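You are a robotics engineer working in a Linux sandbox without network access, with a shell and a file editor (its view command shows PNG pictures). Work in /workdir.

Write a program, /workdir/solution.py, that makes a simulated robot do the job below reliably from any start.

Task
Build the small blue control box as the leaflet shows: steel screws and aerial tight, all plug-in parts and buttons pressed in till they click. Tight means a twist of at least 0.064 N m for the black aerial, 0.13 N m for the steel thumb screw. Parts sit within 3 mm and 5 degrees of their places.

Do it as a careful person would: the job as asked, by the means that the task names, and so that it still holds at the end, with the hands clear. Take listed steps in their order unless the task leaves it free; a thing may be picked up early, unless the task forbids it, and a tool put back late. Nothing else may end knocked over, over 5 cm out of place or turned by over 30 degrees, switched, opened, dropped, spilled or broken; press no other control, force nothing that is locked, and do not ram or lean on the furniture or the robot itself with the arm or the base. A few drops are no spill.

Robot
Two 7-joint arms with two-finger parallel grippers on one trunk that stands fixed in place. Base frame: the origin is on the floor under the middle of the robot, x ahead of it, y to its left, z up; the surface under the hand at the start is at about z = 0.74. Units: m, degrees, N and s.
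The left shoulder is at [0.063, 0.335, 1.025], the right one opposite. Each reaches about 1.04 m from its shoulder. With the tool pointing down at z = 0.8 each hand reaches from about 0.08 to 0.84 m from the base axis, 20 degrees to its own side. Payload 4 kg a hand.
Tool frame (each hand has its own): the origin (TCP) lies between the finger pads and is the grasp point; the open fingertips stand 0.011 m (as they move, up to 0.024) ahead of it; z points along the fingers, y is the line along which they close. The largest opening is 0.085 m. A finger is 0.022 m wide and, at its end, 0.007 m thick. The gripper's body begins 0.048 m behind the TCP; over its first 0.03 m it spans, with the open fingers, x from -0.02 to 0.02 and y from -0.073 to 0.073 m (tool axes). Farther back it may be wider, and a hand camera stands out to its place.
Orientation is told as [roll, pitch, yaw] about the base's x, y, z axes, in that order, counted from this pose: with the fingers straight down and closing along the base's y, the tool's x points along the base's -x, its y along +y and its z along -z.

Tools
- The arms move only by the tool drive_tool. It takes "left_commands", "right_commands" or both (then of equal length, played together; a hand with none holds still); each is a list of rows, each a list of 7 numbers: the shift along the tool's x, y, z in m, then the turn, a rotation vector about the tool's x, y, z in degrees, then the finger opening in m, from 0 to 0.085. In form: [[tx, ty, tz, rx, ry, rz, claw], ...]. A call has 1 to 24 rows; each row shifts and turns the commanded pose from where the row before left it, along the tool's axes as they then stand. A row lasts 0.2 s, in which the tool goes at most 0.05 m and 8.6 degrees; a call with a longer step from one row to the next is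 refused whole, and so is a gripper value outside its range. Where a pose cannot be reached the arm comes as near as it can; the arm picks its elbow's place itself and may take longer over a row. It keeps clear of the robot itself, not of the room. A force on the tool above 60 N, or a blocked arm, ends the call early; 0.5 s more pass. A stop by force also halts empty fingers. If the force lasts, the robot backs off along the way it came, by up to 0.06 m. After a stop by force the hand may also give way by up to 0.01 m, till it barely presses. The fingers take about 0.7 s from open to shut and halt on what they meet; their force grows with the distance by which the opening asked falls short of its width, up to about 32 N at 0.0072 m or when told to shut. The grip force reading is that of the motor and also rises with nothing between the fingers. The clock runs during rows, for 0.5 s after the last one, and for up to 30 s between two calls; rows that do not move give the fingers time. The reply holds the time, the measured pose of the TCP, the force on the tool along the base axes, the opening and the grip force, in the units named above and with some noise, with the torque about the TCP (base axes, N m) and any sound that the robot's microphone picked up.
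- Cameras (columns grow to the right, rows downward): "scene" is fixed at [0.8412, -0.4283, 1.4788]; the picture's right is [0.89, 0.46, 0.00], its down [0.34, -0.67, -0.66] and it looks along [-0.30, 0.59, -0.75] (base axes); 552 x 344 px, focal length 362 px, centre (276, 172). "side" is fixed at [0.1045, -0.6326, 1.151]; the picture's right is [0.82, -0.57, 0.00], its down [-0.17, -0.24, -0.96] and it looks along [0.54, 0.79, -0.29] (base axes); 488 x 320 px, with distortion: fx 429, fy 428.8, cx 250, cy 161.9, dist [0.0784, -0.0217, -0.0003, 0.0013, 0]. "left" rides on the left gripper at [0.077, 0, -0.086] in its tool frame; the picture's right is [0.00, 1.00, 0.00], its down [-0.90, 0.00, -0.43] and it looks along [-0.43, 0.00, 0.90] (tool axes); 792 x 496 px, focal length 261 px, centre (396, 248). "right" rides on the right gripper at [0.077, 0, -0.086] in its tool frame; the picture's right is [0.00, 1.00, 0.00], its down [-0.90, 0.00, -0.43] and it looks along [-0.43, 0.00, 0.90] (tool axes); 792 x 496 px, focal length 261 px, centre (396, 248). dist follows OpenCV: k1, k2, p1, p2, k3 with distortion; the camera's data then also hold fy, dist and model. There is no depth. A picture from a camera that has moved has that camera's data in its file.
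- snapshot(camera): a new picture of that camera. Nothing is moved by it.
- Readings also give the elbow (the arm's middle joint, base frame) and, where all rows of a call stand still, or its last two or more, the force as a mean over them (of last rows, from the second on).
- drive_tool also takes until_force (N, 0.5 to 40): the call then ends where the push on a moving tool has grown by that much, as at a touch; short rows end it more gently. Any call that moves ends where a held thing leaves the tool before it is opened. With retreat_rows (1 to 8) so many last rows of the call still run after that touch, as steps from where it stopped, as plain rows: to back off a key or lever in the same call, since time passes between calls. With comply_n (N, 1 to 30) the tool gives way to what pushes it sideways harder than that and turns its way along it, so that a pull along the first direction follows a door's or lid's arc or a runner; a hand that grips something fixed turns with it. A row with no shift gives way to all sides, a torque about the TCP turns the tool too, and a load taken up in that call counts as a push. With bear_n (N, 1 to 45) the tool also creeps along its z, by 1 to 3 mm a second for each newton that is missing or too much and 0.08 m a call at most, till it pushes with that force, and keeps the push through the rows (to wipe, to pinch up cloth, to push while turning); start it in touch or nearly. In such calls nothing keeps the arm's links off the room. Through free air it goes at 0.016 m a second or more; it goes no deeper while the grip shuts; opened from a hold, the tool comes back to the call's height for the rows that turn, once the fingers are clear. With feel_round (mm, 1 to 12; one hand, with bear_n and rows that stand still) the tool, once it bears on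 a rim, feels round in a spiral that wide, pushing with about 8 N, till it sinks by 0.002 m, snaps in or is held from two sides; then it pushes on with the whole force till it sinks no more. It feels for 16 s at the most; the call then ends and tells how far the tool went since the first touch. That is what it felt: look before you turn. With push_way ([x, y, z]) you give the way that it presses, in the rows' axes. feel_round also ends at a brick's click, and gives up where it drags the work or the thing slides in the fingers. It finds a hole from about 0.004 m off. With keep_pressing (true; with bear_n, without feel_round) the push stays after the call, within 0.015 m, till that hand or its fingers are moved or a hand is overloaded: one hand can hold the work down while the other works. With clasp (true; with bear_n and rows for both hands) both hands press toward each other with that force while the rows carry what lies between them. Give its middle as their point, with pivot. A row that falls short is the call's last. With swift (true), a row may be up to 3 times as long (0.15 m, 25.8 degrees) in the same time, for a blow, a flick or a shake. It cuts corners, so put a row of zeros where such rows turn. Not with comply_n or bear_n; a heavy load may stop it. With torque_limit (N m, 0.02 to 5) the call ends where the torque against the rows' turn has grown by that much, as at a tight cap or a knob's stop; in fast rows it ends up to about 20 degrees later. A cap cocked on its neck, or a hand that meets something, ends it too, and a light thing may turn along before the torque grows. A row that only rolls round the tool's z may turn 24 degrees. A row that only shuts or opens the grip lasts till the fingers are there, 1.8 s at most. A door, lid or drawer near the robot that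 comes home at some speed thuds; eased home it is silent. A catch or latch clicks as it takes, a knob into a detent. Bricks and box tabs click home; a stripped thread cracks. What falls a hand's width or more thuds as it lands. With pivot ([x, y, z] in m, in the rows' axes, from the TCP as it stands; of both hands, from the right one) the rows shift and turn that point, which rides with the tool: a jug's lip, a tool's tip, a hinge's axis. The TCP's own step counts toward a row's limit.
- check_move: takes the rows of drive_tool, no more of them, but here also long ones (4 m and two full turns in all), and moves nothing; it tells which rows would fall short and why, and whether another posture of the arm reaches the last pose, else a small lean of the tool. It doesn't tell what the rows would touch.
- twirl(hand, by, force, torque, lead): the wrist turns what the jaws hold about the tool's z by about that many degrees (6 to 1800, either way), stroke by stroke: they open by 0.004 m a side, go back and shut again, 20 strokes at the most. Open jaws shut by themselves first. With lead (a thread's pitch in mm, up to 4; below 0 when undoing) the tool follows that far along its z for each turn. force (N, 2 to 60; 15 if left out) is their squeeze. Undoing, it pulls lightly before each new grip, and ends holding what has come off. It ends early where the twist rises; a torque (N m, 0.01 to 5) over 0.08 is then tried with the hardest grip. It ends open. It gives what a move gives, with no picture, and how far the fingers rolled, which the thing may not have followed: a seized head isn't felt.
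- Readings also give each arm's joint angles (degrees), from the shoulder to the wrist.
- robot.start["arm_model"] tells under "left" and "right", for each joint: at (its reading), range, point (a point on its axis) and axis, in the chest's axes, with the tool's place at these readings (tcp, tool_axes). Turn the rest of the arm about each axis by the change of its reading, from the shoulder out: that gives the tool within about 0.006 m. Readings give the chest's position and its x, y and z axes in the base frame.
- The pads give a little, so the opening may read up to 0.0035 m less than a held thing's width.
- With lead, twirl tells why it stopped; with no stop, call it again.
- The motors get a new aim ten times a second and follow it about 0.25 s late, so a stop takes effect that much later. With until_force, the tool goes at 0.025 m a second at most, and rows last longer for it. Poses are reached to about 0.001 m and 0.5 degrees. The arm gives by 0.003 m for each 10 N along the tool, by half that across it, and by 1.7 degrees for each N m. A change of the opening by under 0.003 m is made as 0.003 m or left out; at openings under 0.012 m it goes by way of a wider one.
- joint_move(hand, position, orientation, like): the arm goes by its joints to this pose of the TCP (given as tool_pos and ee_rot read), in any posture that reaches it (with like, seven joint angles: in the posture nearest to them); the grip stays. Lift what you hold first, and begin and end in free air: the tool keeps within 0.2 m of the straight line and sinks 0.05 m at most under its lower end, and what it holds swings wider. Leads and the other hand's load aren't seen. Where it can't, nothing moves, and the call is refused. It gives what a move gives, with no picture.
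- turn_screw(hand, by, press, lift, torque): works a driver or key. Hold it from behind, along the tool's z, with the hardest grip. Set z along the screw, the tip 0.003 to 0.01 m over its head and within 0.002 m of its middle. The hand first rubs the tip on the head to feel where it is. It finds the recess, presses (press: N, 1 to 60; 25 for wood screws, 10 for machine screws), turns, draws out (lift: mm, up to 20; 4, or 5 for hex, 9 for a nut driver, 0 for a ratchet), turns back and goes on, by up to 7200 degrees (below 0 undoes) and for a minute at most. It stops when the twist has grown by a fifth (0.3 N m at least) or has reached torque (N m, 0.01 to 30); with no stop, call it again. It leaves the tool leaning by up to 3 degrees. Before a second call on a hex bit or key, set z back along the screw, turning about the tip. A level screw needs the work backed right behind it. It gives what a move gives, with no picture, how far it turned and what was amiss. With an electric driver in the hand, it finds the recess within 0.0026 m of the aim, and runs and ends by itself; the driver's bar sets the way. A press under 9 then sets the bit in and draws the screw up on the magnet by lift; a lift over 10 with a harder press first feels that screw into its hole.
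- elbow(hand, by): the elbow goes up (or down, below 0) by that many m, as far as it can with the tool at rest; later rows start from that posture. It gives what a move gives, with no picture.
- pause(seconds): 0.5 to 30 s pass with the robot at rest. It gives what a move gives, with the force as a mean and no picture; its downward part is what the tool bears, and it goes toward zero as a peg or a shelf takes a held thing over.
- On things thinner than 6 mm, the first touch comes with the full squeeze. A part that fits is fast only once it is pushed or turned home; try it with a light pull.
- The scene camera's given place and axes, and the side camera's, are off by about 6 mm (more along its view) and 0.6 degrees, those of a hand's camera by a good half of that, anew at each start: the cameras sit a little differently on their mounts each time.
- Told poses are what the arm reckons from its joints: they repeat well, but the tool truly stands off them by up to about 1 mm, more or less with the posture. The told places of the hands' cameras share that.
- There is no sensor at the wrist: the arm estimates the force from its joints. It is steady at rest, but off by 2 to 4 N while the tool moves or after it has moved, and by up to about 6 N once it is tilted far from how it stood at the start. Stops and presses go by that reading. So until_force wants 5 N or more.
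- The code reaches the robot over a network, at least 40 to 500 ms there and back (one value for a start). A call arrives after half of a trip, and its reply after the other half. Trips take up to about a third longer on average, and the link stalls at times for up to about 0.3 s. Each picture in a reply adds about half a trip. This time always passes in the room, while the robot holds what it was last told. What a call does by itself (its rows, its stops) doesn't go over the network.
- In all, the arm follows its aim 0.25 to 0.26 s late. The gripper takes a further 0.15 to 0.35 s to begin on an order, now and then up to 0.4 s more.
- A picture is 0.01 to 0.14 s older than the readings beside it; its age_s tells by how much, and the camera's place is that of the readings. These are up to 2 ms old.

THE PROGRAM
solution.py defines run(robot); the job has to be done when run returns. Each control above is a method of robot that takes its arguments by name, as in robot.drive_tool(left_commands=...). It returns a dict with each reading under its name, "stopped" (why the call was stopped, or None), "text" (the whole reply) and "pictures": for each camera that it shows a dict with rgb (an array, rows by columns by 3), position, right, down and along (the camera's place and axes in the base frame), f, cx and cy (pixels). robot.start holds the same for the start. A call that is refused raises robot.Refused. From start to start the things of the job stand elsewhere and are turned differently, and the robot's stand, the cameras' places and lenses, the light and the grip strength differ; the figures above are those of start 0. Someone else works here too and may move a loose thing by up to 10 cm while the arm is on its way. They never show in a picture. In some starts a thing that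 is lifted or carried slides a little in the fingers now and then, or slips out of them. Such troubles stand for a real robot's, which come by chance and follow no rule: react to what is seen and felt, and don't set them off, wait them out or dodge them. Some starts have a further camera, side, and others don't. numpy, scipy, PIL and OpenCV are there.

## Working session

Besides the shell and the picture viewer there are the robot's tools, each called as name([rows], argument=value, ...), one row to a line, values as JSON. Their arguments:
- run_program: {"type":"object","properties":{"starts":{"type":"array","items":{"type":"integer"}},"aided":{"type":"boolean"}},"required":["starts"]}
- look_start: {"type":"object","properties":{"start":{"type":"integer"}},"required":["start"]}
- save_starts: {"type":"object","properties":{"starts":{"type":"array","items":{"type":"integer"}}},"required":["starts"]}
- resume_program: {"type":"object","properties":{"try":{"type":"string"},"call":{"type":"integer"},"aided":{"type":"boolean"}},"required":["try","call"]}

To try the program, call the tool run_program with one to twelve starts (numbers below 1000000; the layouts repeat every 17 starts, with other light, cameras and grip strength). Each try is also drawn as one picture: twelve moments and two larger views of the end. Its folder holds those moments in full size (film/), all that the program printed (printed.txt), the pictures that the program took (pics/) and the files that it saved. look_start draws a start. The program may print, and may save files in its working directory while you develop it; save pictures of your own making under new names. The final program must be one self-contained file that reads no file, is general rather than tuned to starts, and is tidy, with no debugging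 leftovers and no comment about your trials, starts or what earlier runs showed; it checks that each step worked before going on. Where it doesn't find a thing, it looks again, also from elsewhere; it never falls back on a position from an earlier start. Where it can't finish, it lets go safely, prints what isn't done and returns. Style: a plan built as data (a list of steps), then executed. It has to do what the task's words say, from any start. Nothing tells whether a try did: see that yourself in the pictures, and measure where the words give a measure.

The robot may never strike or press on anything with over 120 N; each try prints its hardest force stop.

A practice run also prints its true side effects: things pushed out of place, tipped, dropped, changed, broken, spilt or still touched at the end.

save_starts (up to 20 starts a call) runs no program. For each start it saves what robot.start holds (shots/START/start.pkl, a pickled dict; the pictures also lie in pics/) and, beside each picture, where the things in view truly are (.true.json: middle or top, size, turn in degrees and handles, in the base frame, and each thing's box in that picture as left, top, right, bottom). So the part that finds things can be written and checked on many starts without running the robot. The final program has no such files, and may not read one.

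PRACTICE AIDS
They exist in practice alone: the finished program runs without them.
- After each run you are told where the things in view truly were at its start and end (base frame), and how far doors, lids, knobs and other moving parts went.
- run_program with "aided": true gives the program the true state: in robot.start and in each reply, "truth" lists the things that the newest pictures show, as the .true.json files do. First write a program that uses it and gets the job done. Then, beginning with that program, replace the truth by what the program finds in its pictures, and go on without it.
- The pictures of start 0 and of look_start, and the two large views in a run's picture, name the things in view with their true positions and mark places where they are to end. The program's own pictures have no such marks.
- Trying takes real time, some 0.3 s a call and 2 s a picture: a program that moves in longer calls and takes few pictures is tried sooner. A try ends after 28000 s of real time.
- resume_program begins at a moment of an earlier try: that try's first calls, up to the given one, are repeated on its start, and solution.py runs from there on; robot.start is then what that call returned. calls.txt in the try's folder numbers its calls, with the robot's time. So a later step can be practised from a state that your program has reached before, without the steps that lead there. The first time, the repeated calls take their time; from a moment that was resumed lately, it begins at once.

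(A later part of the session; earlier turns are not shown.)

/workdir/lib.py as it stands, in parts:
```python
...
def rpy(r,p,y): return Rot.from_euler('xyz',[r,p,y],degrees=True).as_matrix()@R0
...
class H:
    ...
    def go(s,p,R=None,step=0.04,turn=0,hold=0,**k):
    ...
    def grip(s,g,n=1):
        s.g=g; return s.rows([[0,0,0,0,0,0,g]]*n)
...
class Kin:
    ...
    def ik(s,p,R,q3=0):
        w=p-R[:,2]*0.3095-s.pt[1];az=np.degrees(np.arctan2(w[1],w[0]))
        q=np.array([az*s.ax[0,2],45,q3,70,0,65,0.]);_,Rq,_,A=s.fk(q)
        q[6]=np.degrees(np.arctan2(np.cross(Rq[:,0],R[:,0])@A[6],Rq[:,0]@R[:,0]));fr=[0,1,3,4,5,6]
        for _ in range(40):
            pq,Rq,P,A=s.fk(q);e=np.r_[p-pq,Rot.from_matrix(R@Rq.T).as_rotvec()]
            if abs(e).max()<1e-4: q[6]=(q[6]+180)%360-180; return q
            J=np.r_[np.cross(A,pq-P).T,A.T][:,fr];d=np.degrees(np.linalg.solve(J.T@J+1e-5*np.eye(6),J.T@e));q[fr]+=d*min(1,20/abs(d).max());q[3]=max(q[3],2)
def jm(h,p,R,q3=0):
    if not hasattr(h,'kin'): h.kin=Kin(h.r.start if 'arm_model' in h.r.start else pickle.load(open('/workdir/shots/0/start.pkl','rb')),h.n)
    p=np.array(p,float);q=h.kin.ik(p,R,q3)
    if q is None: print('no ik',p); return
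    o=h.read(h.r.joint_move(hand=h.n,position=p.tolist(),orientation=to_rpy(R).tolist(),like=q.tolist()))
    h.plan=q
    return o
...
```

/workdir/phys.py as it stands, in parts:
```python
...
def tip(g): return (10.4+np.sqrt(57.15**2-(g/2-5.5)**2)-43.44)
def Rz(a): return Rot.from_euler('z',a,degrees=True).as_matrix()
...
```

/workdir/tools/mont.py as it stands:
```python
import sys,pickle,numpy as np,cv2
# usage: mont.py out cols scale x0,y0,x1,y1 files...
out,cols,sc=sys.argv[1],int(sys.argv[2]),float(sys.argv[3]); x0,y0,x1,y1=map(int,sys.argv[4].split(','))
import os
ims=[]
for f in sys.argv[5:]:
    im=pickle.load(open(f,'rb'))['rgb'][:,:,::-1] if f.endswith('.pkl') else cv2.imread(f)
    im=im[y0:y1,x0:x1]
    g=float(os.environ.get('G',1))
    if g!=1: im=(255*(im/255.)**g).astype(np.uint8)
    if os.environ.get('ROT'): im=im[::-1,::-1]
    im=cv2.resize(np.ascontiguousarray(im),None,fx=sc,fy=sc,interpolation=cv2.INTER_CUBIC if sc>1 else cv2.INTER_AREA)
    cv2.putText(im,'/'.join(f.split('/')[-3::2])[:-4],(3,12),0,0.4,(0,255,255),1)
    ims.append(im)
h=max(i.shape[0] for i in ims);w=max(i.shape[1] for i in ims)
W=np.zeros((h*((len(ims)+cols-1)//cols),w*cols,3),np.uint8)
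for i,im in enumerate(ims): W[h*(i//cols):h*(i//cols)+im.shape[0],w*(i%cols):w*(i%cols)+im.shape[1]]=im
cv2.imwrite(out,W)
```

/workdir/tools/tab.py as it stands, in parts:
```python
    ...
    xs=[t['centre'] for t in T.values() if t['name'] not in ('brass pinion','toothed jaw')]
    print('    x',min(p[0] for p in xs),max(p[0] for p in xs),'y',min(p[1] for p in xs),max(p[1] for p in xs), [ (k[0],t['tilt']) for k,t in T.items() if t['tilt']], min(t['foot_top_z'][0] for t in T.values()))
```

resume_program(try="011_start0", call=101, aided=true)

```text
start 0: the program ran to its end; ended at 482 s after 48 calls; force stops 0; side effects: none; picture: runs/016_start0/film.png
truly, at the start (base frame, m): blue control box middle [0.6, 0.059, 0.762], turned -88.0 degrees; circuit board middle [0.435, 0.255, 0.75], turned 138.0 degrees; blue box lid middle [0.622, -0.136, 0.756], turned -91.0 degrees; orange relay middle [0.408, 0.013, 0.753], turned -117.0 degrees; radio card middle [0.694, 0.285, 0.759], turned -95.0 degrees; battery pack middle [0.455, 0.112, 0.754], turned -77.0 degrees; steel thumb screw middle [0.522, 0.33, 0.752], turned -149.0 degrees; steel thumb screw middle [0.633, 0.369, 0.752], turned 15.0 degrees; marker tile middle [0.737, 0.082, 0.747], turned -90.0 degrees; green run button middle [0.515, -0.066, 0.747], turned -106.0 degrees; white home button middle [0.695, -0.023, 0.747], turned -151.0 degrees; black grip button middle [0.459, 0.172, 0.747], turned -23.0 degrees; red stop mushroom middle [0.495, 0.015, 0.754], turned -73.0 degrees; black aerial middle [0.729, 0.199, 0.791], turned -95.0 degrees; board rest middle [0.53, 0.225, 0.746], turned -90.0 degrees; small parts holder middle [0.712, 0.256, 0.751], turned -95.0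 degrees
truly, at the end (base frame, m): blue control box middle [0.53, 0.128, 0.768], turned -50.0 degrees; blue box lid middle [0.532, 0.126, 0.8], turned -50.0 degrees; steel thumb screw middle [0.61, 0.102, 0.79], turned -138.0 degrees; steel thumb screw middle [0.633, 0.369, 0.752], turned 15.0 degrees; marker tile middle [0.681, 0.045, 0.747], turned -89.0 degrees; green run button middle [0.515, -0.066, 0.747], turned -106.0 degrees; white home button middle [0.695, -0.023, 0.747], turned -151.0 degrees; black grip button middle [0.459, 0.172, 0.748], turned -23.0 degrees; red stop mushroom middle [0.495, 0.015, 0.754], turned -73.0 degrees; black aerial middle [0.729, 0.199, 0.791], turned -95.0 degrees; board rest middle [0.53, 0.225, 0.746], turned -90.0 degrees; brass pinion middle [0.525, -0.345, 0.75], turned -90.0 degrees; small parts holder middle [0.712, 0.256, 0.751], turned -95.0 degrees; gripper motor middle [0.525, -0.42, 0.764], turned -82.0 degrees; toothed jaw middle [0.601, -0.357, 0.773], turned -85.0 degrees; marker plate middle [0.495, -0.502, 0.774], turned -90.0 degrees
.3581 0.8646] [ -0.4   0.6 -89.5] F [ -0.8 -14.6  -9.8] T [0.88, 0.06, -0.27] gap 0.0 26.1 q7 -86.9 []
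above t 416.8 [0.5547 0.1244 0.8291] [  0.    0.  -89.3] F [ 1.   0.1 -0.5] T [0.1, 0.23, -0.05] gap 0.0 25.4 q7 -111.5 []
seat z 0.8180027252154032
touch t 420.9 [0.5544 0.1263 0.8158] [  0.    0.  -88.8] F [ 0.5  0.  -1.3] T [0.14, 0.06, 0.1] gap 0.0 26.1 q7 -111.6 []
bear5 t 422.6 [0.5544 0.1266 0.8114] [  0.    0.  -88.8] F [-1.7  0.7  5.8] T [0.19, 0.06, 0.17] gap 0.0 22.1 q7 -111.6 []
twirl t 448.3 [0.553  0.1257 0.8119] [ -0.1   0.1 141.4] F [ 0.1 -0.6 -0.8] T [0.2, -0.01, 0.01] gap 0.0 25.8 q7 0.2 ['fingers rolled: 310.0', 'strokes: 2', 'stopped: the grip shut on nothing']
twirl t 450.5 [0.553  0.1257 0.8119] [ -0.1   0.1 141.4] F [ 0.2 -0.6 -0.8] T [0.2, -0.01, 0.0] gap 0.0 25.2 q7 0.2 ['fingers rolled: 0.0', 'strokes: 0', 'stopped: the jaws are shut, and hold nothing']
[('blue cont', [0.6, 0.057, 0.762], -89.0), ('steel thu', [0.644, -0.012, 0.79], -177.0), ('steel thu', [0.633, 0.369, 0.752], 15.0)] rel [-88.0, 104.0]
twirl0.2 t 453.0 [0.553  0.1257 0.8119] [ -0.1   0.1 141.4] F [ 0.1 -0.7 -0.8] T [0.21, -0.01, -0.01] gap 0.0 25.8 q7 0.2 ['fingers rolled: 0.0', 'strokes: 0', 'stopped: the jaws are shut, and hold nothing']
[('blue cont', [0.6, 0.057, 0.762], -89.0), ('steel thu', [0.644, -0.012, 0.79], -177.0), ('steel thu', [0.633, 0.369, 0.752], 15.0)] rel [-88.0, 104.0]
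twirl0.2 t 455.6 [0.553  0.1257 0.8119] [ -0.1   0.1 141.4] F [ 0.1 -0.6 -0.8] T [0.2, -0.01, -0.01] gap 0.0 25.5 q7 0.2 ['fingers rolled: 0.0', 'strokes: 0', 'stopped: the jaws are shut, and hold nothing']
[('blue cont', [0.6, 0.057, 0.762], -89.0), ('steel thu', [0.644, -0.012, 0.79], -177.0), ('steel thu', [0.633, 0.369, 0.752], 15.0)] rel [-88.0, 104.0]
twirl0.24 t 458.1 [0.553  0.1257 0.8119] [ -0.1   0.1 141.4] F [ 0.2 -0.6 -0.8] T [0.21, -0.01, 0.01] gap 0.0 25.6 q7 0.2 ['fingers rolled: 0.0', 'strokes: 0', 'stopped: the jaws are shut, and hold nothing']
[('blue cont', [0.6, 0.057, 0.762], -89.0), ('steel thu', [0.644, -0.012, 0.79], -177.0), ('steel thu', [0.633, 0.369, 0.752], 15.0)] rel [-88.0, 104.0]
at t 470.3 [0.6174 0.0608 0.8119] [ -0.2   0.2 -89. ] F [ 1.4 -0.9 -0.2] T [0.17, 0.27, 0.13] gap 0.0481 0.0 q7 -116.2 []
grip t 472.1 [0.618  0.0608 0.8129] [ -0.1   0.2 -89. ] F [ 1.2 -0.6 -0.4] T [-0.02, 0.2, 0.15] gap 0.038 31.6 q7 -116.2 []
lift t 473.4 [0.6182 0.062  0.8691] [  0.    0.3 -89. ] F [ 0.5  1.9 -5.3] T [-0.14, 0.05, -0.02] gap 0.038 31.3 q7 -116.0 []
```

```bash
cd /workdir && d=$(ls -d runs/* | tail -1); echo $d; head -22 $d/printed.txt | sed 's/T \[[^]]*\]//' | cut -c1-300
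```

```text
runs/016_start0
[ 0.2588  0.     -0.9659]
grip t 371.7 [0.7303 0.0821 0.7724] [  0.1 -15.1  -0. ] F [ 1.1 -0.3 -0.2]  gap 0.0261 32.1 q7 151.2 []
touch t 380.4 [0.6107 0.0213 0.8164] [  0.1 -15.2   1.1] F [ 0.6 -0.3 -2.1]  gap 0.0 25.8 q7 136.1 []
seat [0.6109 0.0204 0.8208]
bear8 t 382.1 [0.6107 0.0211 0.8132] [  0.1 -15.2   1.1] F [-2.7  1.5  8.9]  gap 0.0 22.0 q7 135.9 []
bear12 t 383.8 [0.6108 0.0211 0.8132] [  0.1 -15.3   1.1] F [-3.7  2.2 11.7]  gap 0.0 22.0 q7 135.9 []
bear16 t 385.5 [0.6108 0.0211 0.8131] [  0.  -15.3   1.2] F [-5.3  3.3 16.1]  gap 0.0 22.5 q7 135.8 []
bear20 t 387.2 [0.6109 0.021  0.8131] [  0.  -15.3   1.2] F [-6.9  4.3 20.5]  gap 0.0 22.4 q7 135.8 []
bear24 t 388.9 [0.611  0.021  0.8131] [  0.  -15.3   1.2] F [-8.5  5.3 24.7]  gap 0.0 21.9 q7 135.8 []
[('blue cont', [0.6, 0.057, 0.762], -89.0), ('marker ti', [0.681, 0.045, 0.747], -89.0)] rel [0.0]
at t 409.2 [0.6372 0.3606 0.8145] [  2.2   3.7 -88.4] F [ 1.2 -2.  -1.8]  gap 0.0299 0.0 q7 -90.5 ['stopped in row 2 (left hand): F']
grip t 410.5 [0.6366 0.3626 0.8144] [  2.2   3.  -88.3] F [ 0.5 -1.7 -1.3]  gap 0.0 25.4 q7 -89.7 []
lift t 411.8 [0.631  0.3581 0.8646] [ -0.4   0.6 -89.5] F [ -0.8 -14.6  -9.8]  gap 0.0 26.1 q7 -86.9 []
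above t 416.8 [0.5547 0.1244 0.8291] [  0.    0.  -89.3] F [ 1.   0.1 -0.5]  gap 0.0 25.4 q7 -111.5 []
seat z 0.8180027252154032
touch t 420.9 [0.5544 0.1263 0.8158] [  0.    0.  -88.8] F [ 0.5  0.  -1.3]  gap 0.0 26.1 q7 -111.6 []
bear5 t 422.6 [0.5544 0.1266 0.8114] [  0.    0.  -88.8] F [-1.7  0.7  5.8]  gap 0.0 22.1 q7 -111.6 []
twirl t 448.3 [0.553  0.1257 0.8119] [ -0.1   0.1 141.4] F [ 0.1 -0.6 -0.8]  gap 0.0 25.8 q7 0.2 ['fingers rolled: 310.0', 'strokes: 2', 'stopped: the grip shut on nothing']
twirl t 450.5 [0.553  0.1257 0.8119] [ -0.1   0.1 141.4] F [ 0.2 -0.6 -0.8]  gap 0.0 25.2 q7 0.2 ['fingers rolled: 0.0', 'strokes: 0', 'stopped: the jaws are shut, and hold nothing']
[('blue cont', [0.6, 0.057, 0.762], -89.0), ('steel thu', [0.644, -0.012, 0.79], -177.0), ('steel thu', [0.633, 0.369, 0.752], 15.0)] rel [-88.0, 104.0]
twirl0.2 t 453.0 [0.553  0.1257 0.8119] [ -0.1   0.1 141.4] F [ 0.1 -0.7 -0.8]  gap 0.0 25.8 q7 0.2 ['fingers rolled: 0.0', 'strokes: 0', 'stopped: the jaws are shut, and hold nothing']
[('blue cont', [0.6, 0.057, 0.762], -89.0), ('steel thu', [0.644, -0.012, 0.79], -177.0), ('steel thu', [0.633, 0.369, 0.752], 15.0)] rel [-88.0, 104.0]
```

```bash
cd /workdir && sed -n 102,116p runs/016_start0/calls.txt; ls runs/016_start0/film runs/016_start0/pics; G=0.8 python tools/mont.py view/m.png 1 1.5 100,50,700,450 runs/016_start0/snaps/tile.pkl
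```

```text
102 362.7 s drive_tool
103 367.3 s joint_move
104 368.6 s drive_tool
105 370.4 s drive_tool
106 371.7 s drive_tool
107 373.1 s drive_tool
108 374.8 s joint_move
109 376.3 s drive_tool
110 376.5 s snapshot
111 380.4 s drive_tool
112 382.1 s drive_tool
113 383.8 s drive_tool
114 385.5 s drive_tool
115 387.2 s drive_tool
116 388.9 s drive_tool
runs/016_start0/film:
00_347s.png
01_367s.png
02_387s.png
03_394s.png
04_415s.png
05_448s.png
06_448s.png
07_451s.png
08_453s.png
09_456s.png
10_458s.png
11_482s.png

runs/016_start0/pics:
132_left.json
132_left.png
142_left.json
142_left.png
152_scene.json
152_scene.png
162_left.json
162_left.png
168_scene.json
168_scene.png
170_scene.json
170_scene.png
172_scene.json
172_scene.png
174_scene.json
174_scene.png
```

View /workdir/runs/016_start0/film.png

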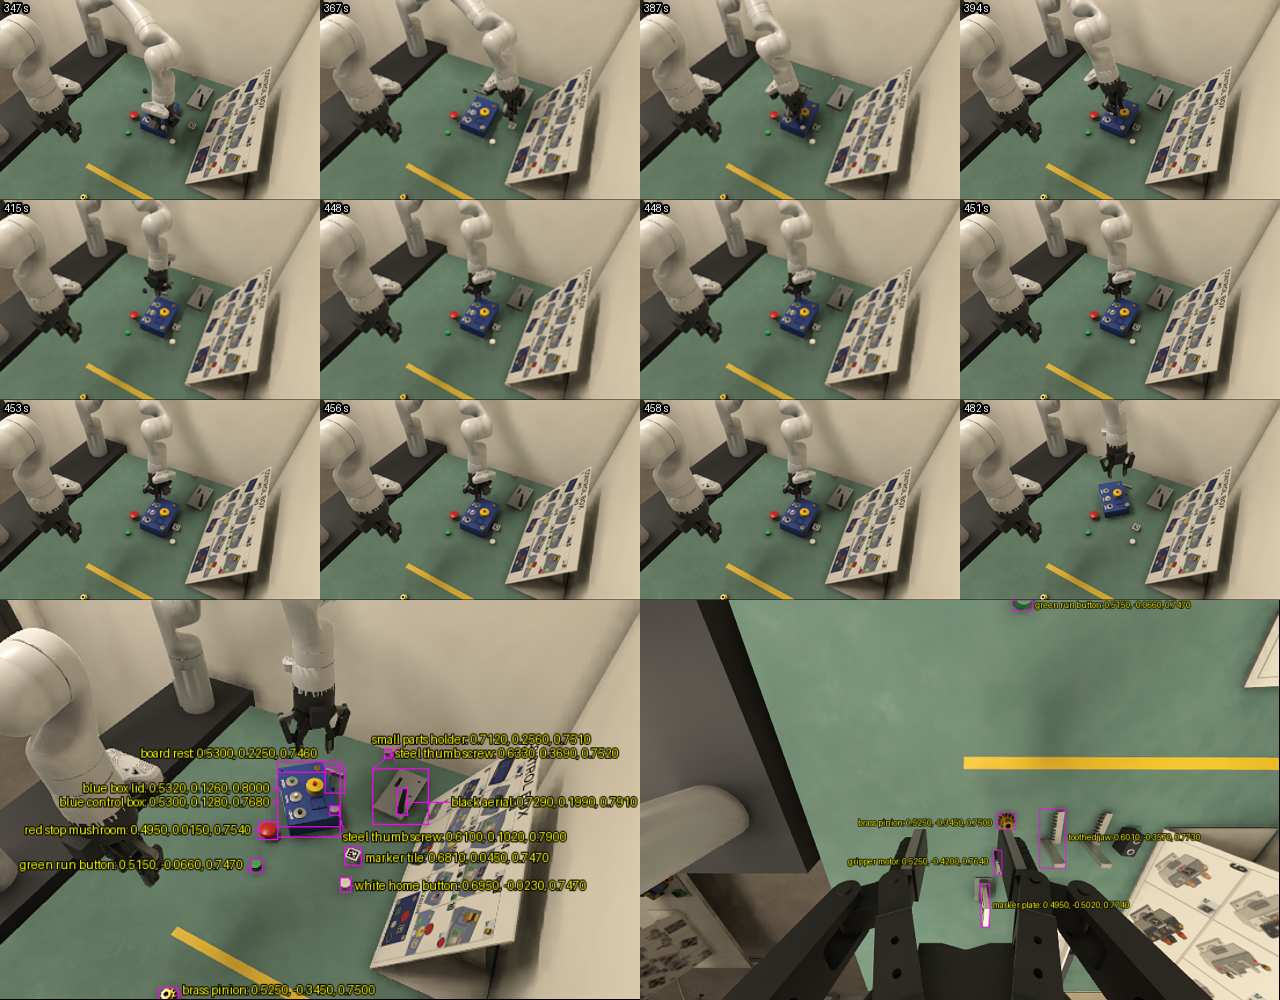

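```bash
cd /workdir && cat > solution.py <<'E'
import sys; sys.path.insert(0,'/workdir')
from phys import *
def things(o):
    t=o['truth']; return t['things'] if isinstance(t,dict) else t
def note(o): return [l[:70] for l in o['text'].split('\n') if l.startswith(('heard','stopped'))]
def run(robot):
    L=H(robot,'left');R=H(robot,'right')
    T={}
    def upd(o,tag):
        for x in things(o):
            if 'screw' in x['name']: continue
            old=T.get(x['name'])
            if old and x['name']!=tag and (np.linalg.norm(np.subtract(old['centre'],x['centre']))>.003 or abs(old['yaw']-x['yaw'])>3): print('  MOVED',x['name'],old['centre'],old['yaw'],'->',x['centre'],x['yaw'],x['tilt'],'t',o['t'] if 't' in o else h.o['t'])
            T[x['name']]=x
    upd(robot.start,'');h=L
    jm(R,[.35,-.35,1.0],rpy(0,0,-90))
    for name,w,tz in(('circuit board',20,8),('orange relay',22,13),('battery pack',50,12),('blue box lid',38,12),('marker tile',26,6),('green run button',22,4),('white home button',22,4),('black grip button',22,4),('red stop mushroom',38,14)):
        if name not in T: continue
        x=T[name];c=np.array(x['centre'])
        if c[1]>.29 or c[0]>.70 or np.hypot(c[0]-.06,c[1]-.33)>.68 or x['tilt']>2: continue
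        def target(x):
            off={'circuit board':(-3,-2),'blue box lid':(-4,18)}.get(name,(0,0))
            c=np.array(x['centre'])+Rz(x['yaw'])@np.array([*off,0])/1e3
            yaw=x['yaw'] if w!=22 and name[0]!='r' or name[0]=='o' else 180
            az=np.degrees(np.arctan2(c[1]-.33,c[0]-.06))
            if abs((yaw-az+180)%360-180)<90: yaw+=180
            return np.array([c[0],c[1],x['foot_top_z'][0]+(tz+tip(w))/1e3]),rpy(0,0,yaw)
        p,Rr=target(x);h.g=(w+10)/1e3
        if jm(h,[*p[:2],.87],Rr) is None: continue
        h.go(p+[0,0,.04],Rr,hold=1);upd(robot.snapshot(camera='left'),'');p,Rr=target(T[name])
        if h.kin.ik(np.array([*p[:2],.87]),Rr) is None: h.go([*h.p[:2],.87]); continue
        h.go(p+[0,0,.04],Rr,hold=1);h.go(p,Rr,step=.01,hold=1,until_force=8);h.grip(0);g0=h.gap
        x0=T[name];rel0=Rr.T@(np.array(x0['centre'])-h.p)*1e3
        n=note(h.go([*p[:2],.87],Rr,hold=1));g1=h.gap
        q=np.array([.5,.1,.87]) if np.hypot(p[0]-.5,p[1]-.1)>.1 else np.array([.5,.25,.87])
        o=jm(h,q,Rr);n+=note(o);g2=h.gap;o=jm(h,[*p[:2],.87],Rr);n+=note(o)
        upd(robot.snapshot(camera='left'),name);x=T[name];rel=h.R.T@(np.array(x['centre'])-h.p)*1e3
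        print(name,'t',h.o['t'],'gaps',g0,g1,g2,h.gap,h.o['left_finger_force'],'slid',(rel-rel0).round(0),'yaw',x['yaw']-x0['yaw'],'tilt',x['tilt'],n,x['foot_top_z'] if h.gap<.003 else '')
        if h.gap>.003:
            h.go(p+[0,0,.02],Rr);h.go(p,Rr,step=.005,until_force=6);h.grip((w+10)/1e3);h.go([*p[:2],.87],Rr)
            upd(robot.snapshot(camera='left'),name)
E
```

```text
(no output)
```

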